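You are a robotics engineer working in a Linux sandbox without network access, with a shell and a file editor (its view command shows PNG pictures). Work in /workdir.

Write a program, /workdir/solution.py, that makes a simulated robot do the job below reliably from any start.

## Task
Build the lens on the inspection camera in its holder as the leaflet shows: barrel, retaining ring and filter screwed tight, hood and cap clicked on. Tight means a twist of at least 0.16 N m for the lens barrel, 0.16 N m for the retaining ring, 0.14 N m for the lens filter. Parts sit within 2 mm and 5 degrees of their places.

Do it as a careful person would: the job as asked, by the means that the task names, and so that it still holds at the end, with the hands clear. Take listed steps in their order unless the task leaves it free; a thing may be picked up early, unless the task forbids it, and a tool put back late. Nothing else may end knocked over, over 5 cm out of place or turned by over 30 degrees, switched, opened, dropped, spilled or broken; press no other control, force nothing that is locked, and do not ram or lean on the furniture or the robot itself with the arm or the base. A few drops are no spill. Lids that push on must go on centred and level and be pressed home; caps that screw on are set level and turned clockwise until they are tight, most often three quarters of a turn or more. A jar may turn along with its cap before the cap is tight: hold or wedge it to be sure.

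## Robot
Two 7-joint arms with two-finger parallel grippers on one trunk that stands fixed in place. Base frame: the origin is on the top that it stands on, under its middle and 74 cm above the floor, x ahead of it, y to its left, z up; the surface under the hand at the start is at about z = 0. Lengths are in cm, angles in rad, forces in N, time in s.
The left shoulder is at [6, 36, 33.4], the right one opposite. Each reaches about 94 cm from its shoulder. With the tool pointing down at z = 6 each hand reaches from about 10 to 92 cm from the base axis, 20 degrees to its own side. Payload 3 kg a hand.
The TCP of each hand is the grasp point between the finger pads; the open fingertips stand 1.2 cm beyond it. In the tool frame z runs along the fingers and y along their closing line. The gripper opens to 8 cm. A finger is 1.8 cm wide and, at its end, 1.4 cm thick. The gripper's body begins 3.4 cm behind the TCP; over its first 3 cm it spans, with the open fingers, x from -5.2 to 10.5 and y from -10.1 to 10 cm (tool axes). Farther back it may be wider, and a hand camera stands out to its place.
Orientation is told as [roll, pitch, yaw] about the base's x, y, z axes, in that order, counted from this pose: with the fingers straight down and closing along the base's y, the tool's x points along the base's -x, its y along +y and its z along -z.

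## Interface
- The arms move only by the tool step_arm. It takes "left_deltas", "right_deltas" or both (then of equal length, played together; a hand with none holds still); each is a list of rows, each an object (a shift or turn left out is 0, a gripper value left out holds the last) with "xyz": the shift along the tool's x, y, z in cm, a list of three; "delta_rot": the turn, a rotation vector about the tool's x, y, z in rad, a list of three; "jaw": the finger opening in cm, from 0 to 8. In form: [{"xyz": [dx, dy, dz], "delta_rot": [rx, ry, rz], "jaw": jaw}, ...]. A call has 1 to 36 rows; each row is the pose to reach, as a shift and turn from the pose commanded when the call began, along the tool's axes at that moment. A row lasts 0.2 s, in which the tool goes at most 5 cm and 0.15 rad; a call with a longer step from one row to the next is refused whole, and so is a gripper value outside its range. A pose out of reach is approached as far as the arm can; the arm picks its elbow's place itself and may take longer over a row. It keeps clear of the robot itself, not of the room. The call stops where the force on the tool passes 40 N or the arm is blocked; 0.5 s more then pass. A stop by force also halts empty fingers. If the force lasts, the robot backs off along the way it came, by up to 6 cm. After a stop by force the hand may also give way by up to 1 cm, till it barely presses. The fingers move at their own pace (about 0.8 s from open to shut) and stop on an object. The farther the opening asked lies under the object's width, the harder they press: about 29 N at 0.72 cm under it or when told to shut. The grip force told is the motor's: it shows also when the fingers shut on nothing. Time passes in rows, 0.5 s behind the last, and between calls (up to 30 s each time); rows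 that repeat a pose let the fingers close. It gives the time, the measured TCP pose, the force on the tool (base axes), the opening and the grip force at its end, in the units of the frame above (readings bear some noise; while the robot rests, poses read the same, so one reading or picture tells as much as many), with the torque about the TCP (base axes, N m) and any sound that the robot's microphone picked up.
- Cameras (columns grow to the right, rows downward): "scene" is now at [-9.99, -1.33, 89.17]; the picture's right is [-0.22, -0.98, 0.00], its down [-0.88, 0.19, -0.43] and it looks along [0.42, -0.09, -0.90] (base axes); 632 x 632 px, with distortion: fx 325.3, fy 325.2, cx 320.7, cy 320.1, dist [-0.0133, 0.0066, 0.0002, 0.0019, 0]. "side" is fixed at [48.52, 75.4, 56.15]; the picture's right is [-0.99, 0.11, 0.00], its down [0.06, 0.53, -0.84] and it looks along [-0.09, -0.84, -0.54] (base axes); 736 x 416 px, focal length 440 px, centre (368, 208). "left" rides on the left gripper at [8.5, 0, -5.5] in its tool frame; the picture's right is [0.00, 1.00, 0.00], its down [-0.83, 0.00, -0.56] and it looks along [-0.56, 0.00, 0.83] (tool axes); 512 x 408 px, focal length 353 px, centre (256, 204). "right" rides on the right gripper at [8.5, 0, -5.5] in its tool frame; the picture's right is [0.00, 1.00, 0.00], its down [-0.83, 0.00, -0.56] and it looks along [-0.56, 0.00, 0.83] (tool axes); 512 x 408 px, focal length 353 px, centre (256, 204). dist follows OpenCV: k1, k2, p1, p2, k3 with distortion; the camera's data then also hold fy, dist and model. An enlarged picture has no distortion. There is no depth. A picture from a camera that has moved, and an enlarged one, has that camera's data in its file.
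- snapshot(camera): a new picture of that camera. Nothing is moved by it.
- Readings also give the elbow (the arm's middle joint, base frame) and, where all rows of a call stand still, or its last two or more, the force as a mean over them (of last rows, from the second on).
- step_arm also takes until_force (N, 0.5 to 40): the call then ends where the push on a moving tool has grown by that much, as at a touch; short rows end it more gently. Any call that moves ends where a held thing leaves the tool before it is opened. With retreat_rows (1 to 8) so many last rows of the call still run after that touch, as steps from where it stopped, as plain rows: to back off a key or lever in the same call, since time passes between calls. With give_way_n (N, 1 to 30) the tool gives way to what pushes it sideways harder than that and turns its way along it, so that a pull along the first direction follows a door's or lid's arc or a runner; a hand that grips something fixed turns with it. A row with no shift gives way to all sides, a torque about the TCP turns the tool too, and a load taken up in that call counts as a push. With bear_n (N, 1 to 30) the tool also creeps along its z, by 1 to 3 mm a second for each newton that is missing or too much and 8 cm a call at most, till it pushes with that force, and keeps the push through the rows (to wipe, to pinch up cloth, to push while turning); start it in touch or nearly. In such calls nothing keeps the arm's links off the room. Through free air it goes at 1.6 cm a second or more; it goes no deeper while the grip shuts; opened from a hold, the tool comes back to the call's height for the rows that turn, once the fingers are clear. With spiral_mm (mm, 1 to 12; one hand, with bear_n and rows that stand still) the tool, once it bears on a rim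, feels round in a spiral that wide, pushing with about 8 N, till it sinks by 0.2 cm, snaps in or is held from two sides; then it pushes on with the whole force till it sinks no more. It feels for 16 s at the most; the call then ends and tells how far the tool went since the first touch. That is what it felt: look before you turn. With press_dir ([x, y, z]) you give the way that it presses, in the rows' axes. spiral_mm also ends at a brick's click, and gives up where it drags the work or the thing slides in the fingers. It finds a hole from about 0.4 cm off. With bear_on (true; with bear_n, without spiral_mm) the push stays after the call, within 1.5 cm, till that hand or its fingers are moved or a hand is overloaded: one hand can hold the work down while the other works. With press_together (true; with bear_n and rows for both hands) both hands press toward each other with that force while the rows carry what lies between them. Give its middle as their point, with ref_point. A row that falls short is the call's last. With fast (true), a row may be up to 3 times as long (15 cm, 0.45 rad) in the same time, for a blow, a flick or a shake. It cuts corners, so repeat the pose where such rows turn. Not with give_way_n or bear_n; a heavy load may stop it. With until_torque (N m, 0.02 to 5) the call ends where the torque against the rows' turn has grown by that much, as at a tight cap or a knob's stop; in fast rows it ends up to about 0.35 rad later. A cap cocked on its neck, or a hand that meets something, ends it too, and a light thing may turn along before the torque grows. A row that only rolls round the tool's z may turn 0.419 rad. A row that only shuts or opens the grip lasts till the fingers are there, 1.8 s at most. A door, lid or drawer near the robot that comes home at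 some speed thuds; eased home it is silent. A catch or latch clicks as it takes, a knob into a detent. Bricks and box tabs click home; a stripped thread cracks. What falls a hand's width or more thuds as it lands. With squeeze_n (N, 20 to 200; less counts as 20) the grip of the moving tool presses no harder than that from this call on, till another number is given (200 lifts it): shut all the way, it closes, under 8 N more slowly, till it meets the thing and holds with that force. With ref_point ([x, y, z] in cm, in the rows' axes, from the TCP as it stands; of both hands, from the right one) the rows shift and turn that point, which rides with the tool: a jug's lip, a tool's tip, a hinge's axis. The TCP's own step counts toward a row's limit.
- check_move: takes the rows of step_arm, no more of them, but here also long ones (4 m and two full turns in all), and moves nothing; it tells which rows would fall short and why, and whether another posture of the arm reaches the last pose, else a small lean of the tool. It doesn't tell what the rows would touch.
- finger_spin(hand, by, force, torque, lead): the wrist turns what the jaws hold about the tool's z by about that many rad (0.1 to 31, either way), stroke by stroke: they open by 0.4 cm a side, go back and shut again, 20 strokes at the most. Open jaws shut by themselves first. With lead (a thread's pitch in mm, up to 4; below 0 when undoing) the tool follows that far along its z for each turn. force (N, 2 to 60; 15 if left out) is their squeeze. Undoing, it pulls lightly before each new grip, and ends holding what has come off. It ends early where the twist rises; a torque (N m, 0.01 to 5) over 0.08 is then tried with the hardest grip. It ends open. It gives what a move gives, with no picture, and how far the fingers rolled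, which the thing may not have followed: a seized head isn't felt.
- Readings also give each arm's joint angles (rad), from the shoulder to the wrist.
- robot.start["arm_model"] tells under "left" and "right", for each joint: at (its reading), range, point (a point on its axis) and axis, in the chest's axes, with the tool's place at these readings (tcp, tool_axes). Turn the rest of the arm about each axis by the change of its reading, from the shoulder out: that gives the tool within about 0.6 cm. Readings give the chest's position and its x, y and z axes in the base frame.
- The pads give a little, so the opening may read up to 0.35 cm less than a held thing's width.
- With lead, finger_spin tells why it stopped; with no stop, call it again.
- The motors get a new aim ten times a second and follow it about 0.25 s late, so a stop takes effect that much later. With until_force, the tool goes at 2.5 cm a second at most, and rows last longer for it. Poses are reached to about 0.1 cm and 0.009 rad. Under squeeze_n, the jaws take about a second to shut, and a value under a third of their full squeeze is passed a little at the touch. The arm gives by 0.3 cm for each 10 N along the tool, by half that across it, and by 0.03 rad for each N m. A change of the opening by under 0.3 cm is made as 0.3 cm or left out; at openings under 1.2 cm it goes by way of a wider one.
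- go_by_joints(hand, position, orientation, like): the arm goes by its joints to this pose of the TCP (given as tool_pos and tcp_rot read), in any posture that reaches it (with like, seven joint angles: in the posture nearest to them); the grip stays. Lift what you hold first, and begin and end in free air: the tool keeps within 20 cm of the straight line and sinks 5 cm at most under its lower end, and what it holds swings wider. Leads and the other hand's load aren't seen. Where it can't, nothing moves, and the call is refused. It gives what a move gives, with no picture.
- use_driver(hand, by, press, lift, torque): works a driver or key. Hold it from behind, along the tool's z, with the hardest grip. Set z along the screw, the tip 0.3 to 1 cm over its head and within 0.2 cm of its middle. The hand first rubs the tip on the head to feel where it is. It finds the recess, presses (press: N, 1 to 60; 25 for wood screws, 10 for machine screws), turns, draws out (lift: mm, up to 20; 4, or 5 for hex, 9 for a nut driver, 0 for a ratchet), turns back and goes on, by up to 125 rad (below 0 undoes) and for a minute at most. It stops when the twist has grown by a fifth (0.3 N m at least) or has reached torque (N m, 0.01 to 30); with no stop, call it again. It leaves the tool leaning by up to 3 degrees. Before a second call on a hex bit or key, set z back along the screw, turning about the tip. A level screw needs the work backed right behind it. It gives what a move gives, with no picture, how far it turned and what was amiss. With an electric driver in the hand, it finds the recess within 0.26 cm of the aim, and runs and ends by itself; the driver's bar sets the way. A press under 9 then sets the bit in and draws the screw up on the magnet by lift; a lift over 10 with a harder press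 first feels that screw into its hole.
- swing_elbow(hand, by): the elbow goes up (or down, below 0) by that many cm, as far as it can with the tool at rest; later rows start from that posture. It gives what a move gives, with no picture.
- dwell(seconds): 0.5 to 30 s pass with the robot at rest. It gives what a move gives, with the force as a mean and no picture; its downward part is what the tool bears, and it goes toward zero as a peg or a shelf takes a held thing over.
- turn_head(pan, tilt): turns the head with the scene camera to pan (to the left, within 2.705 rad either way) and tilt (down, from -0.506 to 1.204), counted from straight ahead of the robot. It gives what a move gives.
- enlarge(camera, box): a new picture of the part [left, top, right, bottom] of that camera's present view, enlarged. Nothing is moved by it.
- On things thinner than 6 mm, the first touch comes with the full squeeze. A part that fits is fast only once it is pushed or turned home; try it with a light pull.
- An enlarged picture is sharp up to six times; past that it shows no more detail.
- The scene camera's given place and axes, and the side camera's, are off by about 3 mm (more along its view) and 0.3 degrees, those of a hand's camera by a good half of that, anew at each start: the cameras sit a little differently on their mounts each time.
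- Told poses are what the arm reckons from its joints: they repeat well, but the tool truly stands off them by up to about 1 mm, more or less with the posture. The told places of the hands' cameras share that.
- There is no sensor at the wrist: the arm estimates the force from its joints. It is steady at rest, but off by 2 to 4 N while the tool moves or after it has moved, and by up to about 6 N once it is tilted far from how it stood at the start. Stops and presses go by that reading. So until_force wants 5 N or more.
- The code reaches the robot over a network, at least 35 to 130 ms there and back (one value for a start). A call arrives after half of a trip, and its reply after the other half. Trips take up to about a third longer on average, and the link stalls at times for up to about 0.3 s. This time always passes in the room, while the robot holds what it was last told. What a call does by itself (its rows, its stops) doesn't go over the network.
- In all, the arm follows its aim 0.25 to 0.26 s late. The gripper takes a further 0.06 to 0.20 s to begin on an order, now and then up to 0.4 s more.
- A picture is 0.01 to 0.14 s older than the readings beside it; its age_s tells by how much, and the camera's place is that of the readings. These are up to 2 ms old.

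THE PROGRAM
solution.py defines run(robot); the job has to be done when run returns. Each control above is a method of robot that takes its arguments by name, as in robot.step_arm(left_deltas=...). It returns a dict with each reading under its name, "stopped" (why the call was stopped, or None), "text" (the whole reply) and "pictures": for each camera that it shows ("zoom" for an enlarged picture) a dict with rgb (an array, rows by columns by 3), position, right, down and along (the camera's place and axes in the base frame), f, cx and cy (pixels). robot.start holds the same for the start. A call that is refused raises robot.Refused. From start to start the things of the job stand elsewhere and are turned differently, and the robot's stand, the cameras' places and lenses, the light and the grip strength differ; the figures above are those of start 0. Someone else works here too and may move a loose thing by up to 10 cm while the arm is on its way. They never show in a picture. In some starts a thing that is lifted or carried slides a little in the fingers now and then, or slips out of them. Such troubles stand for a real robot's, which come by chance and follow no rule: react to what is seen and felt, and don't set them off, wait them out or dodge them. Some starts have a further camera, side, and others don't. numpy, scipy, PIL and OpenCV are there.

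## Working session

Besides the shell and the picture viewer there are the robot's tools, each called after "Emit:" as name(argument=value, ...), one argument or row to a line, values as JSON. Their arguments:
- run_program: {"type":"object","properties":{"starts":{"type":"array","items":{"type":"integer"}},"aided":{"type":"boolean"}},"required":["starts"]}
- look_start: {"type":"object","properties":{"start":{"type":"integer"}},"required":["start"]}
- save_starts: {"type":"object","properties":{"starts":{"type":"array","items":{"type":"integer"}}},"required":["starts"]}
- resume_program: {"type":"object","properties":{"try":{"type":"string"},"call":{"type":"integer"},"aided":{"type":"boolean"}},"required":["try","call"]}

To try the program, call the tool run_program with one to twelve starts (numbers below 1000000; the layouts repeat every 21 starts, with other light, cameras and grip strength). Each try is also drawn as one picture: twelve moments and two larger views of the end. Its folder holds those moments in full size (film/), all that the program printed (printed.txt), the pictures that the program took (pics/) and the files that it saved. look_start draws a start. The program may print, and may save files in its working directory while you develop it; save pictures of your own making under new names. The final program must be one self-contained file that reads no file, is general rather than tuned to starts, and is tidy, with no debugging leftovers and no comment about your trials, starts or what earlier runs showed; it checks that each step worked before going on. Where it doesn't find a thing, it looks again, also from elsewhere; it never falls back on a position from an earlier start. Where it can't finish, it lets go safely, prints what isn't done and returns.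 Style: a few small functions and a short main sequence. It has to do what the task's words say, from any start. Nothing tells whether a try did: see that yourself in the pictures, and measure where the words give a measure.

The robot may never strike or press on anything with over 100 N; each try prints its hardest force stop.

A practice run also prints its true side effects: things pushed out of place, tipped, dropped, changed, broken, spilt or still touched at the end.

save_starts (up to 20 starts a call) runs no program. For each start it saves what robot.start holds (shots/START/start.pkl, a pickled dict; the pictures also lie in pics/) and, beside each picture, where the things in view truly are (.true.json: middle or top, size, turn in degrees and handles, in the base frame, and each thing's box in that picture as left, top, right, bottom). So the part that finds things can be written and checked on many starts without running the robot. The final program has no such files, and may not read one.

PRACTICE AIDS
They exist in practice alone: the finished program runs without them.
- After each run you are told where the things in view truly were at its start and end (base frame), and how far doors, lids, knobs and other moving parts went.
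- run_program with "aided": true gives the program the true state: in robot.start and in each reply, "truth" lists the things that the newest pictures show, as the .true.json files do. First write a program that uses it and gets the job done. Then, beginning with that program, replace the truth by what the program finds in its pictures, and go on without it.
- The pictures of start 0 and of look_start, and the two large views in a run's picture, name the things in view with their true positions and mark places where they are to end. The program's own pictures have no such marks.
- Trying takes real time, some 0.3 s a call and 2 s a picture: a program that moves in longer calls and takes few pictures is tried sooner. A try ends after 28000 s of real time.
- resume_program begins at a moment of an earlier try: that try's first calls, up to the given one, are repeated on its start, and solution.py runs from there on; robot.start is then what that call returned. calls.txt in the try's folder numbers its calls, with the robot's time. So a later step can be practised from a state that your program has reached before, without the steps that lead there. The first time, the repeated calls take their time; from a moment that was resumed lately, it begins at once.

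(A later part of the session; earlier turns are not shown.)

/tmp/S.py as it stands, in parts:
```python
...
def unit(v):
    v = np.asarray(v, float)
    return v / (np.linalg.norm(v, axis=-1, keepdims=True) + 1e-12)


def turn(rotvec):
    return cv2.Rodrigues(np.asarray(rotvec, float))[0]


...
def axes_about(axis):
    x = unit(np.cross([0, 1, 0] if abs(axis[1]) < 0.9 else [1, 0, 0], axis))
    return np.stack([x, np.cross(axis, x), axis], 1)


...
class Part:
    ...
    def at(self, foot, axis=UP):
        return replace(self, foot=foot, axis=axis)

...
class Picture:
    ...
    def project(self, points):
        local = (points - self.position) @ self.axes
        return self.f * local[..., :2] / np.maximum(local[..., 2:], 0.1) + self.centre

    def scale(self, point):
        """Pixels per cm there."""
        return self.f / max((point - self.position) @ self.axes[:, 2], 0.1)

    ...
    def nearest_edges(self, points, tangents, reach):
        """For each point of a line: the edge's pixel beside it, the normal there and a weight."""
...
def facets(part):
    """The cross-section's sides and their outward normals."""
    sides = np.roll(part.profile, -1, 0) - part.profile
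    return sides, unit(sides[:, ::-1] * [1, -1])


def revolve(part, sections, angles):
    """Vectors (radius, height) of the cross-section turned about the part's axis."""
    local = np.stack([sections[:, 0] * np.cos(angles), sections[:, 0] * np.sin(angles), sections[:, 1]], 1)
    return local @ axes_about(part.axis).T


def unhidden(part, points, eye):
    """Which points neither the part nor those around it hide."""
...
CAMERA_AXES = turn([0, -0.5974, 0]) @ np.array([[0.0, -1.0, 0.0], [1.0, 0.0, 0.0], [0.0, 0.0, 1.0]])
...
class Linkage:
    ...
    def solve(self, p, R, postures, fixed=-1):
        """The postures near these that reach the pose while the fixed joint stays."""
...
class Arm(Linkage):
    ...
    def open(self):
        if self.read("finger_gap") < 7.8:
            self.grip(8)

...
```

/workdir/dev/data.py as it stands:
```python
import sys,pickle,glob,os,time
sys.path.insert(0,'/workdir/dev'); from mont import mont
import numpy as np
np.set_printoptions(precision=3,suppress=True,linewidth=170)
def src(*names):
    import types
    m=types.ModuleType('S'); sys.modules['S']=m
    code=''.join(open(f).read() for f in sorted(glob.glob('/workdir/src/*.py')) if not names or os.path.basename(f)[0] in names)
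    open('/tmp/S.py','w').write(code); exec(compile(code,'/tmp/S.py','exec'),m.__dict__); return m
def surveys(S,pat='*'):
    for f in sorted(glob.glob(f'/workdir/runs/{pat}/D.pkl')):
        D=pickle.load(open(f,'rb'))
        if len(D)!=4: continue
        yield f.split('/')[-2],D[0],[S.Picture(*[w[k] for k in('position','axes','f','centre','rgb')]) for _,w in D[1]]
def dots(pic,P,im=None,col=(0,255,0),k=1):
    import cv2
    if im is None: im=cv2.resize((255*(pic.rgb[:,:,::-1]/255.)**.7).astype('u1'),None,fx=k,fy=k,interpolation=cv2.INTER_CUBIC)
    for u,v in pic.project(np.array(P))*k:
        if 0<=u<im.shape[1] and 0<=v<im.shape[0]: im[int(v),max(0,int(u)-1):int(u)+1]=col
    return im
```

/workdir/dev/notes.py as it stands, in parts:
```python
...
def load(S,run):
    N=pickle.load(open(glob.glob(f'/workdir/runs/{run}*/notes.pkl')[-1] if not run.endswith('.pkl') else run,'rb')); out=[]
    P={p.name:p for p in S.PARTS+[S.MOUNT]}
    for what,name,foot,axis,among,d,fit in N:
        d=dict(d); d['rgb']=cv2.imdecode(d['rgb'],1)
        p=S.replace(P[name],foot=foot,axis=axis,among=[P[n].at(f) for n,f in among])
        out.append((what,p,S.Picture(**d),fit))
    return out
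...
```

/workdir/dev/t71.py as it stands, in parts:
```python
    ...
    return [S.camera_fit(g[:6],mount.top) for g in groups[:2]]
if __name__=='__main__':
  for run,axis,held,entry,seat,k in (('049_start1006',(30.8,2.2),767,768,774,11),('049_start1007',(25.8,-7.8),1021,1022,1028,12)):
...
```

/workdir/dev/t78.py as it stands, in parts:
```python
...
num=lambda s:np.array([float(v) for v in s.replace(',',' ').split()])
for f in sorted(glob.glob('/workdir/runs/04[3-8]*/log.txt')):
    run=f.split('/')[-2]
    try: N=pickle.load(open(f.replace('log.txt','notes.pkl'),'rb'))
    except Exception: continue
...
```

```bash
cd /workdir/dev && cat > bundle.py <<'EOF'
from data import *
import re,collections,cv2,math,itertools
S=src()
num=lambda s:np.array([float(v) for v in s.replace(',',' ').split()])
def collect():
    if os.path.exists('/tmp/obs.pkl'): return pickle.load(open('/tmp/obs.pkl','rb'))
    D=collections.defaultdict(list)
    for f in sorted(glob.glob('/workdir/runs/04[3-8]*/log.txt')):
        try: N=pickle.load(open(f.replace('log.txt','notes.pkl'),'rb'))
        except Exception: continue
        for l in open(f):
            m=re.match(r"\s+\[(\d+)\] (held|top|inspect) (.*?) [\d.]+ \[.*true \[(.*?)\] \[(.*?)\] (\d+) seen",l)
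            if not m or int(m[1])>=len(N): continue
            what,name,foot,axis,among,d,fit=N[int(m[1])]
            if int(m[6])<=(what=='held') and axis[2]>0.995 and fit>0.3:
                D[name].append((what,foot,among,d,num(m[4]),num(m[5]),f.split('/')[-2],int(m[1])))
    pickle.dump(D,open('/tmp/obs.pkl','wb')); return D
def picture(d):
    d=dict(d); d['rgb']=cv2.imdecode(d['rgb'],1); return S.Picture(**d)
def lines(part,eye,n):
    sides,normals=S.facets(part); x,y,z=(eye-part.foot)@S.axes_about(part.axis); A=np.linspace(0,math.tau,n,endpoint=False); m=len(part.profile)
    L=[(r,h,a,1,0,a+math.pi/2,m+b,m+b,0) for b,(r,h) in enumerate(part.bands) for a in A]
    for i,((r,h),side,before,normal) in enumerate(zip(part.profile,sides,np.roll(normals,1,0),normals)):
        sight=np.stack([x*np.cos(A)+y*np.sin(A)-r,np.full(n,z-h)],1)
        if r>0 and before[0]*normal[1]>before[1]*normal[0]:
            L+=[(r,h,a,1,0,a+math.pi/2,i,i,0) for a in A[(sight@before)*(sight@normal)<0]]
        g=(normal[0]*r+normal[1]*(h-z))/(normal[0]*math.hypot(x,y)+1e-9)
        if normal[0]>0.5 and abs(g)<1:
            c=int(np.linalg.norm(side)*n/12)
            for k,way in itertools.product(range(c),(1,-1)):
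                a=math.atan2(y,x)+way*math.acos(g); L.append((*((r,h)+side*(k+.5)/c),a,*S.unit(side),a,i,(i+1)%m,(k+.5)/c))
    L=np.array(L); P=part.foot+S.revolve(part,L[:,:2],L[:,2]); T=S.revolve(part,L[:,3:5],L[:,5]); s=S.unhidden(part,P,eye)
    return P[s],T[s],L[s]
def fit(name,obs,profile=None,bands=None,sd=0.02):
    P={p.name:p for p in S.PARTS}; part=P[name]
    if profile is not None: part=S.replace(part,profile=profile,bands=bands or ())
    q0=np.r_[part.profile,np.reshape(part.bands,(-1,2))]; q=q0.copy(); m=len(part.profile); V=[]
    for what,foot,among,d,c,z,*_ in obs:
        p=picture(d); R=p.axes@S.CAMERA_AXES.T; axis=-R[:,2] if what=='held' and R[2,2]<-0.999 else S.UP
        if what=='held' and R[2,2]>-0.999: continue
        zt=(z[0]+z[1])/2-part.height/2 if what!='top' else part.seat
        true=np.r_[c,zt]-axis*part.height/2*[1,1,0]+0.02*R[:,0]*[1,1,0]*(what=='held')+[0,0,0.03*(what=='held')]
        V.append([p,foot.copy(),axis,true,[P[n].at(f) for n,f in among],axis.copy(),what])
    for it,reach in enumerate((0.1,0.1,0.07,0.05,0.05,0.05,0.05)):
        H=np.eye(q.size)/sd**2; g=(q-q0).ravel()/sd**2; back=[]; seen=np.zeros(len(q))
        cur=S.replace(part,profile=q[:m],bands=[tuple(b) for b in q[m:]])
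        for v in V:
            p,foot,axis,true,among,axis0,what=v; pp=S.replace(cur,foot=foot,axis=axis,among=among)
            X,T,L=lines(pp,p.position,100); scale=p.scale(pp.middle); blur=max(.8,.02*scale)
            E,Nn,W=p.nearest_edges(X,T,max(reach*scale,2)); W=W*((E>3)&(E<[509,405])).all(1)
            miss=((p.project(X)-E)*Nn).sum(1)/blur
            pull=np.stack([((p.project(X+d)-p.project(X))*Nn).sum(1) for d in np.eye(3)*.001],1)/(.001*blur)
            Jp=np.hstack([pull,np.cross(X-pp.foot,pull)[:,:2]]); Jq=np.zeros((len(X),len(q),2))
            dr=(pull*S.revolve(pp,np.tile([1,0],(len(X),1)),L[:,2])).sum(1); dh=pull@axis; k=np.arange(len(X))
            for col,w in ((6,1-L[:,8]),(7,L[:,8])):
                np.add.at(Jq,(k,L[:,col].astype(int),0),dr*w); np.add.at(Jq,(k,L[:,col].astype(int),1),dh*w)
            Jq=Jq.reshape(len(X),-1); w=W/(1+(miss/(2 if it<2 else 1))**2)**2/10; np.add.at(seen,L[:,6].astype(int),w)
            prior=1/np.array([.06,.06,.04,.004,.004])**2; e=np.r_[foot-true,np.cross(axis0,axis)[:2]]
            A=Jp.T*w@Jp+np.diag(prior); B=Jp.T*w@Jq; a=Jp.T*w@miss+prior*e
            H+=Jq.T*w@Jq-B.T@np.linalg.solve(A,B); g+=Jq.T*w@miss-B.T@np.linalg.solve(A,a); back.append((A,B,a))
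        dq=-np.linalg.solve(H,g)*(it>0); q=q+dq.reshape(-1,2); q[:,0]*=q0[:,0]>0
        for v,(A,B,a) in zip(V,back):
            s=-np.linalg.solve(A,a+B@dq); v[1]=v[1]+s[:3]; v[2]=S.turn([*s[3:],0])@v[2]
    print(name,len(V))
    for a,b,s in zip(q0,q,seen): print('   ',a,'->',b.round(3),'d',(b-a).round(3),'seen',round(s/len(V),2))
    return q
if __name__=='__main__':
    D=collect()
    for name in sys.argv[1:]: fit(name,D[name])
EOF
time python3 bundle.py "lens filter" "retaining ring" "scale ring" "iris ring" "focus ring" "lens hood" "dust cap"
```

```text
lens filter 66
    [2.1 0. ] -> [2.1 0. ] d [0. 0.] seen 0.0
    [2.35 0.  ] -> [2.345 0.012] d [-0.005  0.012] seen 1.0
    [2.39 0.1 ] -> [2.393 0.119] d [0.003 0.019] seen 2.19
    [2.39 0.82] -> [2.39  0.854] d [0.    0.034] seen 2.75
    [2.33 0.9 ] -> [2.33 0.9 ] d [0. 0.] seen 0.0
    [2.03 0.9 ] -> [2.041 0.9  ] d [0.011 0.   ] seen 0.42
    [2.03 1.4 ] -> [2.033 1.361] d [ 0.003 -0.039] seen 4.38
    [1.8 1.4] -> [1.789 1.412] d [-0.011  0.012] seen 3.77
    [1.8  1.02] -> [1.8  1.02] d [0. 0.] seen 0.0
    [0.   1.02] -> [0.   1.02] d [0. 0.] seen 0.0
    [0.  0.6] -> [0.  0.6] d [0. 0.] seen 0.0
    [2.1 0.6] -> [2.1 0.6] d [0. 0.] seen 0.0
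retaining ring 66
    [2.1 0. ] -> [2.126 0.06 ] d [0.026 0.06 ] seen 1.02
    [2.35 0.  ] -> [2.355 0.028] d [0.005 0.028] seen 2.73
    [2.39 0.57] -> [2.393 0.575] d [0.003 0.005] seen 0.84
    [2.39 1.32] -> [2.37  1.337] d [-0.02   0.017] seen 2.27
    [2.33 1.41] -> [2.32  1.403] d [-0.01  -0.007] seen 0.03
    [2.05 1.41] -> [2.06 1.41] d [0.01 0.  ] seen 0.28
    [2.05 1.92] -> [2.05  1.862] d [-0.    -0.058] seen 2.72
    [1.97 2.  ] -> [1.96  1.963] d [-0.01  -0.037] seen 1.28
    [1.68 2.  ] -> [1.712 2.013] d [0.032 0.013] seen 0.82
    [1.68 1.45] -> [1.68 1.45] d [0. 0.] seen 0.0
    [1.4  1.45] -> [1.402 1.415] d [ 0.002 -0.035] seen 1.88
    [1.4 1. ] -> [1.407 1.065] d [0.007 0.065] seen 3.25
    [2.1 1. ] -> [2.1 1. ] d [0. 0.] seen 0.0
    [2.05 1.46] -> [2.061 1.456] d [ 0.011 -0.004] seen 2.79
    [2.05 1.9 ] -> [2.052 1.858] d [ 0.002 -0.042] seen 5.31
scale ring 54
    [2.1 0. ] -> [2.1   0.069] d [0.    0.069] seen 4.15
    [2.35 0.  ] -> [2.366 0.012] d [0.016 0.012] seen 4.53
    [2.35 1.16] -> [2.366 1.187] d [0.016 0.027] seen 4.84
    [2.31 1.2 ] -> [2.31 1.2 ] d [0. 0.] seen 0.0
    [2.14 1.2 ] -> [2.164 1.176] d [ 0.024 -0.024] seen 0.36
    [2.1  1.16] -> [2.092 1.1  ] d [-0.008 -0.06 ] seen 3.01
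iris ring 53
    [2.1 0. ] -> [2.087 0.101] d [-0.013  0.101] seen 3.75
    [2.35 0.  ] -> [2.346 0.006] d [-0.004  0.006] seen 1.1
    [2.4  0.08] -> [2.387 0.093] d [-0.013  0.013] seen 1.91
    [2.4  0.58] -> [2.403 0.576] d [ 0.003 -0.004] seen 0.52
    [2.35 0.6 ] -> [2.32  0.601] d [-0.03   0.001] seen 0.67
    [2.35 1.36] -> [2.354 1.376] d [0.004 0.016] seen 5.41
    [2.31 1.4 ] -> [2.31 1.4 ] d [0. 0.] seen 0.0
    [2.14 1.4 ] -> [2.17  1.369] d [ 0.03  -0.031] seen 0.43
    [2.1  1.36] -> [2.106 1.295] d [ 0.006 -0.065] seen 2.49
focus ring 47
    [2.1 0. ] -> [2.116 0.043] d [0.016 0.043] seen 1.84
    [2.35 0.  ] -> [2.349 0.006] d [-0.001  0.006] seen 2.55
    [2.41 0.3 ] -> [2.42 0.32] d [0.01 0.02] seen 3.26
    [2.41 3.3 ] -> [2.426 3.284] d [ 0.016 -0.016] seen 0.51
    [2.35 3.32] -> [2.331 3.321] d [-0.019  0.001] seen 0.27
    [2.35 3.56] -> [2.352 3.591] d [0.002 0.031] seen 4.34
    [2.31 3.6 ] -> [2.31 3.6 ] d [0. 0.] seen 0.0
    [2.14 3.6 ] -> [2.15  3.587] d [ 0.01  -0.013] seen 0.4
    [2.1  3.56] -> [2.092 3.531] d [-0.008 -0.029] seen 2.72
lens hood 54
    [2.09 0.  ] -> [2.105 0.074] d [0.015 0.074] seen 3.03
    [2.4 0. ] -> [2.399 0.01 ] d [-0.001  0.01 ] seen 2.16
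    [2.4 0.7] -> [2.371 0.716] d [-0.029  0.016] seen 0.35
    [2.7 1.3] -> [2.695 1.287] d [-0.005 -0.013] seen 3.43
    [2.7 2.6] -> [2.697 2.579] d [-0.003 -0.021] seen 5.62
    [2.52 2.6 ] -> [2.492 2.561] d [-0.028 -0.039] seen 1.95
    [2.52 1.3 ] -> [2.52 1.3 ] d [0. 0.] seen 0.0
    [2.09 0.7 ] -> [2.095 0.699] d [ 0.005 -0.001] seen 0.72
dust cap 42
    [0. 0.] -> [0. 0.] d [0. 0.] seen 0.0
    [2.47 0.  ] -> [2.471 0.003] d [0.001 0.003] seen 0.48
    [2.47 0.5 ] -> [2.47 0.5 ] d [0. 0.] seen 0.0
    [2.69 0.5 ] -> [2.685 0.508] d [-0.005  0.008] seen 2.97
    [2.69 1.2 ] -> [2.688 1.184] d [-0.002 -0.016] seen 2.77
    [2.6 1.3] -> [2.592 1.287] d [-0.008 -0.013] seen 1.74
    [0.  1.3] -> [0.  1.3] d [0. 0.] seen 0.0
real	0m12.974s
user	0m12.001s
sys	0m1.134s
```

```bash
cd /workdir/dev && cat > t79.py <<'EOF'
from bundle import *
D=collect()
def ring(h,*band,r=2.35): return [(2.1,0.09),(2.19,0),(r,0),*band,(r,h-0.02),(r-0.03,h),(2.19,h),(2.1,h-0.09)]
NEW={'lens filter':([(2.1,0),(2.35,0),(2.39,0.12),(2.39,0.85),(2.33,0.9),(2.04,0.9),(2.04,1.34),(1.98,1.4),(1.79,1.4),(1.79,1.02),(0,1.02),(0,0.6),(2.1,0.6)],None),
'retaining ring':([(2.1,0.09),(2.19,0),(2.35,0),(2.39,0.57),(2.38,1.34),(2.32,1.4),(2.05,1.4),(2.05,1.86),(1.93,2),(1.71,2),(1.71,1.41),(1.4,1.41),(1.4,1.07),(1.47,1),(2.1,1)],[(2.05,1.45),(2.05,1.85)]),
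'scale ring':(ring(1.2,r=2.36),None),'iris ring':(ring(1.4,(2.39,0.09),(2.4,0.58),(2.35,0.6)),None),'focus ring':(ring(3.6,(2.42,0.31),(2.42,3.29),(2.35,3.32)),None),
'lens hood':([(2.1,0.09),(2.19,0),(2.4,0),(2.4,0.7),(2.7,1.3),(2.7,2.58),(2.68,2.6),(2.53,2.6),(2.49,2.56),(2.49,1.3),(2.1,0.7)],None)}
for k,(pr,b) in NEW.items(): fit(k,D[k],pr,b,sd=0.04)
for k in ('aperture stop','lens barrel','long spacer','front lens cell'): fit(k,D[k])
EOF
python3 t79.py | awk '/seen/{ if ($NF>0.5) print; next} {print}'
```

```text
lens filter 66
    [2.35 0.  ] -> [2.357 0.033] d [0.007 0.033] seen 1.58
    [2.39 0.12] -> [2.396 0.147] d [0.006 0.027] seen 1.37
    [2.39 0.85] -> [2.385 0.864] d [-0.005  0.014] seen 2.69
    [2.04 1.34] -> [2.039 1.34 ] d [-0.001 -0.   ] seen 3.38
    [1.98 1.4 ] -> [1.98  1.406] d [0.    0.006] seen 1.51
    [1.79 1.4 ] -> [1.791 1.417] d [0.001 0.017] seen 3.64
retaining ring 66
    [2.1  0.09] -> [2.079 0.108] d [-0.021  0.018] seen 1.01
    [2.35 0.  ] -> [2.362 0.042] d [0.012 0.042] seen 2.88
    [2.39 0.57] -> [2.395 0.588] d [0.005 0.018] seen 0.91
    [2.38 1.34] -> [2.358 1.36 ] d [-0.022  0.02 ] seen 2.54
    [2.05 1.86] -> [2.052 1.841] d [ 0.002 -0.019] seen 2.34
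    [1.93 2.  ] -> [1.961 1.963] d [ 0.031 -0.037] seen 1.81
    [1.71 2.  ] -> [1.749 1.985] d [ 0.039 -0.015] seen 2.11
    [1.4  1.41] -> [1.399 1.394] d [-0.001 -0.016] seen 1.94
    [1.4  1.07] -> [1.402 1.075] d [0.002 0.005] seen 3.34
    [2.05 1.45] -> [2.065 1.459] d [0.015 0.009] seen 2.99
    [2.05 1.85] -> [2.052 1.844] d [ 0.002 -0.006] seen 5.45
scale ring 54
    [2.1  0.09] -> [2.09 0.09] d [-0.01 -0.  ] seen 3.13
    [2.19 0.  ] -> [2.164 0.02 ] d [-0.026  0.02 ] seen 1.15
    [2.36 0.  ] -> [2.366 0.015] d [0.006 0.015] seen 4.56
    [2.36 1.18] -> [2.365 1.19 ] d [0.005 0.01 ] seen 4.78
    [2.1  1.11] -> [2.087 1.091] d [-0.013 -0.019] seen 3.04
iris ring 53
    [2.1  0.09] -> [2.075 0.131] d [-0.025  0.041] seen 3.45
    [2.19 0.  ] -> [2.199 0.022] d [0.009 0.022] seen 0.62
    [2.35 0.  ] -> [2.344 0.013] d [-0.006  0.013] seen 1.17
    [2.39 0.09] -> [2.385 0.103] d [-0.005  0.013] seen 1.58
    [2.4  0.58] -> [2.401 0.569] d [ 0.001 -0.011] seen 0.52
    [2.35 0.6 ] -> [2.313 0.602] d [-0.037  0.002] seen 0.69
    [2.35 1.38] -> [2.352 1.385] d [0.002 0.005] seen 5.38
    [2.1  1.31] -> [2.101 1.29 ] d [ 0.001 -0.02 ] seen 2.59
focus ring 47
    [2.1  0.09] -> [2.088 0.097] d [-0.012  0.007] seen 2.01
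    [2.35 0.  ] -> [2.347 0.015] d [-0.003  0.015] seen 2.63
    [2.42 0.31] -> [2.419 0.361] d [-0.001  0.051] seen 3.45
    [2.42 3.29] -> [2.427 3.256] d [ 0.007 -0.034] seen 0.55
    [2.35 3.58] -> [2.35  3.599] d [-0.     0.019] seen 4.36
    [2.1  3.51] -> [2.088 3.528] d [-0.012  0.018] seen 2.75
lens hood 54
    [2.1  0.09] -> [2.094 0.106] d [-0.006  0.016] seen 2.79
    [2.4 0. ] -> [2.395 0.022] d [-0.005  0.022] seen 2.21
    [2.7 1.3] -> [2.69  1.294] d [-0.01  -0.006] seen 3.54
    [2.68 2.6 ] -> [2.694 2.593] d [ 0.014 -0.007] seen 5.09
    [2.49 2.56] -> [2.467 2.531] d [-0.023 -0.029] seen 1.87
    [2.1 0.7] -> [2.091 0.702] d [-0.009  0.002] seen 0.69
aperture stop 101
    [0.38 0.  ] -> [0.404 0.009] d [0.024 0.009] seen 1.67
    [1.7  0.45] -> [1.684 0.409] d [-0.016 -0.041] seen 3.48
    [1.7  1.25] -> [1.689 1.256] d [-0.011  0.006] seen 3.58
    [1.65 1.3 ] -> [1.656 1.295] d [ 0.006 -0.005] seen 1.39
    [1.24 1.21] -> [1.232 1.216] d [-0.008  0.006] seen 3.07
    [0.38 0.85] -> [0.41  0.848] d [ 0.03  -0.002] seen 1.88
lens barrel 162
    [2.39 0.  ] -> [2.375 0.031] d [-0.015  0.031] seen 2.39
    [2.39 0.84] -> [2.371 0.824] d [-0.019 -0.016] seen 0.85
    [2.05 0.9 ] -> [2.057 0.9  ] d [0.007 0.   ] seen 5.45
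    [2.05 8.13] -> [2.031 8.101] d [-0.019 -0.029] seen 2.99
    [1.98 8.2 ] -> [1.964 8.195] d [-0.016 -0.005] seen 1.2
    [1.79 8.2 ] -> [1.795 8.207] d [0.005 0.007] seen 2.71
    [2.05 7.43] -> [2.062 7.413] d [ 0.012 -0.017] seen 2.94
    [2.05 8.11] -> [2.037 8.086] d [-0.013 -0.024] seen 5.9
long spacer 86
    [0.95 0.  ] -> [0.901 0.016] d [-0.049  0.016] seen 2.76
    [1.7  0.45] -> [1.701 0.436] d [ 0.001 -0.014] seen 5.08
    [1.7  1.75] -> [1.7   1.761] d [-0.     0.011] seen 2.68
    [1.65 1.8 ] -> [1.668 1.806] d [0.018 0.006] seen 1.99
    [1.24 1.71] -> [1.238 1.721] d [-0.002  0.011] seen 3.17
    [0.95 1.35] -> [0.903 1.266] d [-0.047 -0.084] seen 2.76
front lens cell 87
    [1.7  0.45] -> [1.695 0.424] d [-0.005 -0.026] seen 3.93
    [1.7  1.55] -> [1.693 1.55 ] d [-0.007 -0.   ] seen 3.07
    [1.65 1.6 ] -> [1.661 1.595] d [ 0.011 -0.005] seen 1.7
    [1.24 1.51] -> [1.232 1.515] d [-0.008  0.005] seen 3.21
```

```bash
cd /workdir; ls; wc -l src/*.py; cat dev/final.sh; cat dev/mk.sh
```

```text
__pycache__
dev
old
out
pics
runs
shots
solution.py
src
start0
   79 src/a_head.py
  114 src/b_parts.py
  248 src/c_vision.py
  232 src/d_bench.py
  303 src/e_arm.py
  205 src/f_plan.py
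  441 src/g_job.py
 1622 total
#!/bin/bash
cd /workdir; cat src/*.py | grep -v '#dev$' | python3 -c "
import sys,re
s=sys.stdin.read(); s=re.sub(r'\n{4,}','\n\n\n',s); open('solution.py','w').write(s)"
python3 -m py_compile solution.py && echo built; wc -l solution.py; awk 'length>130' solution.py | wc -l; python3 -m pyflakes solution.py 2>/dev/null
#!/bin/bash
cd /workdir; cat src/*.py dev/devhead.py dev/${1:-r1}.py > solution.py; python3 -m py_compile solution.py && echo built
```

```bash
cd /workdir; cat src/a_head.py src/b_parts.py src/c_vision.py
```

```text
"""Builds the lens on the inspection camera, part by part in the leaflet's order.

Lengths are in cm and angles in rad, in the base frame. Every part is a solid of revolution: it is
found and measured by fitting the outline of its cross-section to the hand cameras' pictures.
"""
import copy
import heapq
import itertools
import math
import re
from contextlib import suppress
from dataclasses import dataclass, replace
from functools import cached_property

import cv2
import numpy as np
from scipy.ndimage import maximum_filter
from scipy.optimize import least_squares, linear_sum_assignment
from scipy.spatial.transform import Rotation

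UP = np.array([0.0, 0.0, 1.0])
deg = math.radians


class Trouble(Exception):
    """A step did not work."""


# ---------------------------------------------------------------- geometry

def unit(v):
    v = np.asarray(v, float)
    return v / (np.linalg.norm(v, axis=-1, keepdims=True) + 1e-12)


def turn(rotvec):
    return cv2.Rodrigues(np.asarray(rotvec, float))[0]


def rotvec(R):
    return Rotation.from_matrix(R).as_rotvec()


def aligning(a, b):
    """The least turn that takes direction a to b."""
    return Rotation.align_vectors([b], [a])[0].as_matrix()


def heading(yaw):
    return np.array([math.cos(yaw), math.sin(yaw), 0.0])


def tool_axes(yaw, tilt=0.0):
    """Fingers down and closing level; a positive tilt lifts the hand's camera side."""
    return turn(yaw * UP) @ turn([0, tilt, 0]) @ np.diag([-1.0, 1.0, -1.0])


def yaw_of(R):
    return math.atan2(-R[0, 1], R[1, 1])


def axes_about(axis):
    x = unit(np.cross([0, 1, 0] if abs(axis[1]) < 0.9 else [1, 0, 0], axis))
    return np.stack([x, np.cross(axis, x), axis], 1)


def grid(*values):
    return np.stack(np.meshgrid(*values, indexing="ij"), -1).reshape(-1, len(values))


def span(reach, step):
    n = math.ceil(reach / step)
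    return np.arange(-n, n + 1) * step


def apart(a, b):
    return math.hypot(a[0] - b[0], a[1] - b[1])




# ---------------------------------------------------------------- the parts

@dataclass(eq=False)
class Part:
    name: str
    profile: list                   # the cross-section's corners (radius, height), anticlockwise
    colour: tuple
    seat: float = 0.0               # height of its foot once built in
    grip: float = 0.6               # height of the fingertips over its foot
    joint: str = "set"              # or "screw" or "click"
    patch: tuple = None             # radius, height and colour of a second colour on it
    bands: tuple = ()               # radius and height of the circles at which its colour changes
    ends_alike: bool = False        # in outline
    knurl: float = None             # height of a knurled band that tells its ends apart
    astray: bool = False            # once lost, it may rest in any way
    engaged: bool = False           # turned or pressed on: lifting it might lift the camera out of its holder
    foot: np.ndarray = None
    axis: np.ndarray = None
    among: tuple = ()               # other parts that may hide some of it
    views: tuple = ()               # close pictures of it where it rests now

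    def __post_init__(self):
        self.profile = np.array(self.profile, float)
        self.radius, self.height = self.profile.max(0)
        r, z = self.profile.T
        self.width = 2 * r[z >= self.grip].max()                # between the fingers
        self.shoulder = z[2 * r > self.width - 0.05].max()      # up to where it is that wide
        self.jaw = 2 * self.radius + 1.4                        # an opening that clears it
        self.tall = self.height > 2 * self.radius

    @property
    def middle(self):
        return self.foot + self.axis * self.height / 2

    @property
    def top(self):
        return self.foot + self.axis * self.height

    @property
    def depth(self):
        """How far under its middle its lowest point is."""
        r, z = self.profile.T
        return max(r * math.hypot(*self.axis[:2]) + (self.height / 2 - z) * self.axis[2])

    @property
    def lowest(self):
        return self.middle[2] - self.depth

    def at(self, foot, axis=UP):
        return replace(self, foot=foot, axis=axis)

    def turned(self, axis):
        return self.at(self.middle - axis * self.height / 2, axis)

    def swung(self, by, pivot):
        return self.at(pivot + turn(by) @ (self.foot - pivot), turn(by) @ self.axis)

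    def centred(self):
        """As the closing fingers leave it, in the tool's frame."""
        return self.at(self.foot * [1, 0, 1], unit(self.axis * [1, 0, 1]))

    def move_to(self, seen):
        self.foot, self.axis, self.views = (seen.foot, seen.axis, self.views) if seen else (None, None, ())

    def lying(self, yaw):
        """Its axis when it lies on its side."""
        return min((unit(heading(yaw) + slope * UP) for slope in span(0.06, 0.015)), key=lambda a: self.at(UP, a).depth)

    def settled(self, axis):
        """The axis nearest to this one with which it rests on the bench."""
        return np.sign(axis[2]) * UP if abs(axis[2]) > 0.7 else self.lying(math.atan2(axis[1], axis[0]))

    def resting(self, place, axis=UP):
        return self.at(place + self.at(place, axis).depth * UP - axis * self.height / 2, axis)


def cell(height, bore):
    return [(bore, 0), (1.1, 0), (1.2, 0.1), (1.2, 0.4), (1.65, 0.4), (1.7, 0.45), (1.7, height - 0.05),
            (1.65, height), (1.33, height), (1.24, height - 0.09), (1.24, height - 0.45), (bore, height - 0.45)]


def ring(height, *band):
    return [(2.1, 0), (2.35, 0), *band, (2.35, height - 0.04), (2.31, height), (2.14, height), (2.1, height - 0.04)]


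BLACK, SILVER = (26, 26, 26), (175, 175, 175)
RIDGES = 48                         # of a knurl
MOUNT = Part("camera's mount", [(0, 0), (1.75, 0), (1.75, 0.54), (1.69, 0.6), (1.32, 0.6), (1.24, 0.52), (1.24, 0.1), (0, 0.1)],
             SILVER, 4.6, patch=(3.3, -2.4, (170, 135, 75)))
PARTS = [
    Part("rear lens cell", cell(1.4, 0), (125, 29, 23), 4.8),
    Part("short spacer", cell(1.2, 0.95), (150, 115, 35), 5.8),
    Part("second lens cell", cell(1.6, 0), (38, 80, 155), 6.6),
    Part("aperture stop", cell(1.3, 0.38), BLACK, 7.8),
    Part("third lens cell", cell(1.4, 0), (34, 110, 54), 8.7),
    Part("long spacer", cell(1.8, 0.95), SILVER, 9.7),
    Part("front lens cell", cell(1.6, 0), (105, 58, 128), 11.1),
    Part("lens barrel", [(1.8, 0), (2.39, 0), (2.39, 0.84), (2.33, 0.9), (2.05, 0.9), (2.05, 8.13), (1.98, 8.2), (1.79, 8.2)],
         BLACK, 4.4, 6.0, "screw", (2.05, 7.8, SILVER), [(2.05, 7.43), (2.05, 8.11)]),
    Part("iris ring", ring(1.4, (2.4, 0.08), (2.4, 0.58), (2.35, 0.6)), BLACK, 5.3, 0.7, ends_alike=True, knurl=0.35),
    Part("scale ring", ring(1.2), SILVER, 6.7, 0.5, ends_alike=True),
    Part("focus ring", ring(3.6, (2.41, 0.3), (2.41, 3.3), (2.35, 3.32)), BLACK, 7.9, 1.8, ends_alike=True),
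    Part("retaining ring", [(2.1, 0), (2.35, 0), (2.39, 0.57), (2.39, 1.32), (2.33, 1.41), (2.05, 1.41), (2.05, 1.92), (1.97, 2),
                            (1.68, 2), (1.68, 1.45), (1.4, 1.45), (1.4, 1), (2.1, 1)],
         (190, 105, 22), 11.7, 0.5, "screw", None, [(2.05, 1.46), (2.05, 1.9)]),
    Part("lens filter", [(2.1, 0), (2.35, 0), (2.39, 0.1), (2.39, 0.82), (2.33, 0.9), (2.03, 0.9), (2.03, 1.4), (1.8, 1.4),
                         (1.8, 1.02), (0, 1.02), (0, 0.6), (2.1, 0.6)], SILVER, 13.14, 0.25, "screw"),
    Part("lens hood", [(2.09, 0), (2.4, 0), (2.4, 0.7), (2.7, 1.3), (2.7, 2.6), (2.52, 2.6), (2.52, 1.3), (2.09, 0.7)],
         BLACK, 14.05, 1.4, "click"),
    Part("dust cap", [(0, 0), (2.47, 0), (2.47, 0.5), (2.69, 0.5), (2.69, 1.2), (2.6, 1.3), (0, 1.3)],
         (205, 168, 48), 16.17, 0.7, "click"),
]


# ---------------------------------------------------------------- pictures

def sample(image, pixels):
    """The image's values at these pixels."""
    flat = pixels.reshape(-1, 2).astype(np.float32) - 0.5
    padded = np.pad(flat, ((0, 512 - len(flat) % 512), (0, 0))).reshape(-1, 512, 2)
    values = cv2.remap(image, padded, None, cv2.INTER_LINEAR, borderMode=cv2.BORDER_REPLICATE)
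    return values.reshape(-1, 3)[:len(flat)].reshape(*pixels.shape[:-1], 3)


def edge_field(image, blur, faint):
    """Per pixel: the edge's direction as a vector of twice its angle, and its strength, from 0 to 1."""
    gx, gy = (cv2.Sobel(image, -1, *d, scale=1 / 8) for d in ((1, 0), (0, 1)))
    field = np.stack([gx * gx - gy * gy, 2 * gx * gy, gx * gx + gy * gy], -1).sum(2)
    field = cv2.GaussianBlur(field, (0, 0), blur)
    return field / (field[..., 2:] + faint ** 2)


@dataclass
class Picture:
    position: np.ndarray
    axes: np.ndarray                # columns: right, down, along
    f: float
    centre: tuple
    rgb: np.ndarray = None

    @cached_property
    def tones(self):
        return cv2.GaussianBlur(np.log(self.rgb.astype(np.float32) + 25), (0, 0), 0.7)

    @cached_property
    def edges(self):
        return edge_field(self.tones, 0.5, 0.06)

    def corrected(self, error):
        """The picture with its camera shifted and turned along its own axes."""
        return replace(self, position=self.position + self.axes @ error[:3], axes=self.axes @ turn(error[3:]))

    def reduced(self, by):
        rgb = cv2.resize(self.rgb, None, fx=by, fy=by, interpolation=cv2.INTER_AREA)
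        return replace(self, f=self.f * by, centre=np.multiply(self.centre, by), rgb=rgb)

    def project(self, points):
        local = (points - self.position) @ self.axes
        return self.f * local[..., :2] / np.maximum(local[..., 2:], 0.1) + self.centre

    def scale(self, point):
        """Pixels per cm there."""
        return self.f / max((point - self.position) @ self.axes[:, 2], 0.1)

    def shows(self, points):
        """Which points lie in the picture and not behind the open fingers."""
        pixels = self.project(points)
        across, down = np.moveaxis((pixels - self.centre) / self.f, -1, 0)
        inside = (pixels > 2).all(-1) & (pixels < np.array(self.rgb.shape[1::-1]) - 2).all(-1)
        return inside & ((down < 0.27) | (abs(across) < 0.37))

    def colours(self, points):
        """The tones at these points; not a number where they are not seen."""
        return np.where(self.shows(points)[..., None], sample(self.tones, self.project(points)), np.nan)

    def normals(self, points, tangents):
        along = unit(self.project(points + 0.01 * tangents) - self.project(points))
        return along[:, ::-1] * [1, -1]

    def support(self, points, tangents, shifts):
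        """How well a line's points lie on edges of their direction, for each shift of the line."""
        nx, ny = self.normals(points, tangents).T
        field = sample(self.edges, self.project(points + shifts[:, None]))
        return (field[..., 0] * (nx * nx - ny * ny) + field[..., 1] * 2 * nx * ny).mean(1)

    def nearest_edges(self, points, tangents, reach):
        """For each point of a line: the edge's pixel beside it, the normal there and a weight."""
        pixels, normals = self.project(points), self.normals(points, tangents)
        steps = span(reach + 1, 0.5)
        rays = pixels[:, None] + steps[:, None] * normals[:, None]
        tones = np.mean([sample(self.tones, rays + k * normals[:, None, ::-1] * [1, -1]) for k in range(-2, 3)], 0)
        rise = np.linalg.norm(tones[:, 2:] - tones[:, :-2], axis=2)
        before, here, after, steps = rise[:, :-2], rise[:, 1:-1], rise[:, 2:], steps[2:-2]
        peaks = (here > before) & (here >= after)
        best = np.arange(len(points)), np.argmax(peaks * np.sqrt(here) * np.exp(-(steps / reach) ** 2), 1)
        fine = (before - after) / np.minimum(before - 2 * here + after, -1e-9)
        offsets = steps[best[1]] + 0.25 * np.clip(fine[best], -1, 1)
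        return pixels + offsets[:, None] * normals, normals, peaks[best] * np.minimum(here[best] / 0.06, 1)


# ---------------------------------------------------------------- seeing a part

LOOSELY = dict(rise=0.15, lean=0.06)                # the freedom of a fit where the part need not rest flat
TRAY_TINT = np.array([0.15, -0.4, -0.48])           # how bare metal changes its colour where it mirrors a tray


def facets(part):
    """The cross-section's sides and their outward normals."""
    sides = np.roll(part.profile, -1, 0) - part.profile
    return sides, unit(sides[:, ::-1] * [1, -1])


def revolve(part, sections, angles):
    """Vectors (radius, height) of the cross-section turned about the part's axis."""
    local = np.stack([sections[:, 0] * np.cos(angles), sections[:, 0] * np.sin(angles), sections[:, 1]], 1)
    return local @ axes_about(part.axis).T


def unhidden(part, points, eye):
    """Which points neither the part nor those around it hide."""
    rays = points[:, None] + unit(eye - points)[:, None] * np.linspace(0.2, 3, 50)[:, None] ** 2
    seen = np.ones(len(points), bool)
    for solid in (part, *part.among):
        body = np.zeros((900, 300), np.uint8)
        cv2.fillPoly(body, [np.round(solid.profile * 100).astype(np.int32) + [0, 5]], 1)
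        x, y, z = np.moveaxis((rays - solid.foot) @ axes_about(solid.axis) * 100, -1, 0)
        cells = np.clip(z + 5.5, 0, 899).astype(int), np.minimum(np.hypot(x, y) + 0.5, 299).astype(int)
        seen &= ~cv2.erode(body, np.ones((3, 3)))[cells].any(1)
    return seen


def outline(part, eye, n):
    """Points and tangents of the part's contours as seen from there, n to a circle."""
    sides, normals = facets(part)
    x, y, z = (eye - part.foot) @ axes_about(part.axis)
    angles = np.linspace(0, math.tau, n, endpoint=False)
    lines = [(r, h, a, 1, 0, a + math.pi / 2) for r, h in part.bands for a in angles]
    for (r, h), side, before, normal in zip(part.profile, sides, np.roll(normals, 1, 0), normals):
        sight = np.stack([x * np.cos(angles) + y * np.sin(angles) - r, np.full(n, z - h)], 1)
        if r > 0 and before[0] * normal[1] > before[1] * normal[0]:
            lines += [(r, h, a, 1, 0, a + math.pi / 2) for a in angles[(sight @ before) * (sight @ normal) < 0]]
        grazing = (normal[0] * r + normal[1] * (h - z)) / (normal[0] * math.hypot(x, y) + 1e-9)
        if normal[0] > 0.5 and abs(grazing) < 1:
            count = int(np.linalg.norm(side) * n / 12)
            for k, way in itertools.product(range(count), (1, -1)):
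                a = math.atan2(y, x) + way * math.acos(grazing)
                lines.append((*((r, h) + side * (k + 0.5) / count), a, *unit(side), a))
    lines = np.array(lines)
    points, tangents = part.foot + revolve(part, lines[:, :2], lines[:, 2]), revolve(part, lines[:, 3:5], lines[:, 5])
    seen = unhidden(part, points, eye)
    return points[seen], tangents[seen]


def colour_match(part, picture):
    """How like the part's colours the picture is where the part would be, from 0 to 1."""
    sides, normals = facets(part)
    skin = np.array([(*(corner + side * k), *normal) for corner, side, normal in zip(part.profile, sides, normals)
                     for k in np.linspace(0, 1, round(np.linalg.norm(side) / 0.2) + 2)[1:-1]])
    skin, angles = np.repeat(skin, 16, 0), np.tile(np.arange(16) * math.tau / 16, len(skin))
    walls = part.ends_alike and part.among      # shiny walls mirror the bench, but a ring's top mirrors the barrel
    plain = (revolve(part, skin[:, 2:], angles)[:, 2] > (-0.1 if walls else 0.85)) & (skin[:, 0] > 0.65 * part.radius)
    areas = [(part.foot + revolve(part, skin[plain, :2], angles[plain]), part.colour, 0.3)]
    if part.patch:
        areas.append((part.foot + revolve(part, np.tile(part.patch[:2], (16, 1)), angles[:16]), part.patch[2], 0.9))
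    match = 1.0
    for points, colour, mirror in areas:
        points = points[unhidden(part, points, picture.position) & picture.shows(points)]
        if len(points):
            gain, share = grid(np.geomspace(0.1 if colour == BLACK else 0.4, 2, 16), [-0.67, 0, 0.5, 1]).T[..., None]
            tinted, paler = mirror * TRAY_TINT * colour * share.clip(0), 0.12 * (max(colour) - np.array(colour)) * share
            change = tinted if colour == SILVER else paler
            shades = np.log(np.clip(gain * (colour + change), 0, 255) + 25)
            misses = np.linalg.norm(sample(picture.tones, picture.project(points))[:, None] - shades, axis=2).min(1)
            match /= 1 + (np.quantile(misses, 0.4) / 0.27) ** 4
    return match


def knurled(part, picture, height):
    """How plainly the part's wall shows the ridges of a knurl at this height."""
    angles = np.linspace(0, math.tau, 720, endpoint=False)
    outward = revolve(part, np.tile([1, 0], (720, 1)), angles)
    points = part.foot + height * part.axis + part.radius * outward
    facing = (outward * unit(picture.position - points)).sum(1) > 0.25
    tones = sample(picture.tones, picture.project(points)).mean(1)
    steps = np.clip(tones - np.roll(tones, 6), -0.1, 0.1) * facing
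    return abs(np.fft.rfft(steps))[RIDGES - 4:RIDGES + 5].max() / max(facing.sum(), 100)


def right_way_round(part, picture):
    """The part turned end for end if its knurl shows at the other end."""
    if part.knurl and knurled(part, picture, part.height - part.knurl) > max(0.025, 1.5 * knurled(part, picture, part.knurl)):
        return part.turned(-part.axis)
    return part


def search(part, picture, shifts, count):
    """Yields the part at the best few of these shifts, each with how well its outline lies on edges there."""
    fit = picture.support(*outline(part, picture.position, 32), shifts)
    for _ in range(count):
        best = fit.argmax()
        yield part.at(part.foot + shifts[best], part.axis), fit[best]
        fit[np.linalg.norm(shifts - shifts[best], axis=1) < 0.19] = 0


def refine(part, picture, rise=0.03, lean=0.01):
    """The part fitted to the picture's edges, free to rise and lean by about so much, and the share of its
    outline that lies on edges, counted in the direction in which that is least."""
    slack = np.array([0.3, 0.3, rise, lean, lean, 0.1])
    scale = picture.scale(part.middle)
    blur = max(0.8, 0.02 * scale)
    for reach in (0.2, 0.1, 0.05):
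        points, tangents = outline(part, picture.position, 100)
        edges, normals, weights = picture.nearest_edges(points, tangents, max(reach * scale, 2))
        inside = ((edges > 3) & (edges < np.array(picture.rgb.shape[1::-1]) - 3)).all(1)
        weights *= inside
        miss = ((picture.project(points) - edges) * normals).sum(1) / blur
        pull = np.stack([((picture.project(points + d) - picture.project(points)) * normals).sum(1)
                         for d in np.eye(3) * 0.001], 1) / (0.001 * blur)
        J = np.hstack([pull, np.cross(points - part.middle, pull)]) * slack
        step = np.zeros(6)
        for tolerance in np.geomspace(max(reach * scale / blur / 2, 1), 1, 6):
            weighted = J.T * weights / (1 + ((miss + J @ step) / tolerance) ** 2) ** 2 / 10
            step = -np.linalg.solve(weighted @ J + np.eye(6), weighted @ miss)
        axis = turn(step[3:] * slack[3:]) @ part.axis
        part = part.at(part.middle + step[:3] * slack[:3] - axis * part.height / 2, axis)
    wanted, found = (normals.T * share @ normals for share in (0.25 + 0.75 * inside, weights * np.exp(-(miss + J @ step) ** 2)))
    return part, np.linalg.eigvals(np.linalg.solve(wanted + 1e-6 * np.eye(2), found)).real.min()


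def likeness(part, picture, **freedom):
    """How well the part explains the picture in outline and colour, from 0 to 1."""
    return refine(part, picture, **freedom)[1] * colour_match(part, picture)


def best_of(*fits):
    return max(fits, key=lambda fit: fit[1])


def recognise(guesses, picture, shifts, expected=None, **freedom):
    """The best of these guesses at a part's pose fitted to the picture, and a score from 0 to 1."""
    coarse = picture.reduced(min(1, 13 / picture.scale(guesses[0].middle)))
    found = [peak for guess in guesses for peak in search(guess, coarse, shifts, max(1, 6 // len(guesses)))]
    starts = [guess for guess, fit in sorted(found, key=lambda peak: -peak[1])[:6 + len(guesses) // 25] if fit > 0.2]
    best = guesses[0], 0.0
    for guess in filter(None, [expected, *starts]):
        if colour_match(guess, picture) > 0.1:
            guess, fit = refine(guess, picture, **freedom)
            best = best_of(best, (guess, fit * colour_match(guess, picture)))
    return best


def polish(part, score, picture, floor=0.0):
    """Improves a free fit by beginning it anew from poses scattered around the best one so far."""
    scatter = axes_about(unit(part.middle - picture.position)) * [0.12, 0.12, 0.4]
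    for shift, lean in np.random.default_rng(0).normal(size=(150, 2, 3)):
        guess = part.at(part.foot + scatter @ shift, part.axis).turned(turn(0.06 * lean) @ part.axis)
        seen, fit = refine(guess, picture, **LOOSELY)
        if fit > score and seen.lowest > floor - 0.15:
            part, score = best_of((part, score), (seen, fit * colour_match(seen, picture)))
    return part, score
```

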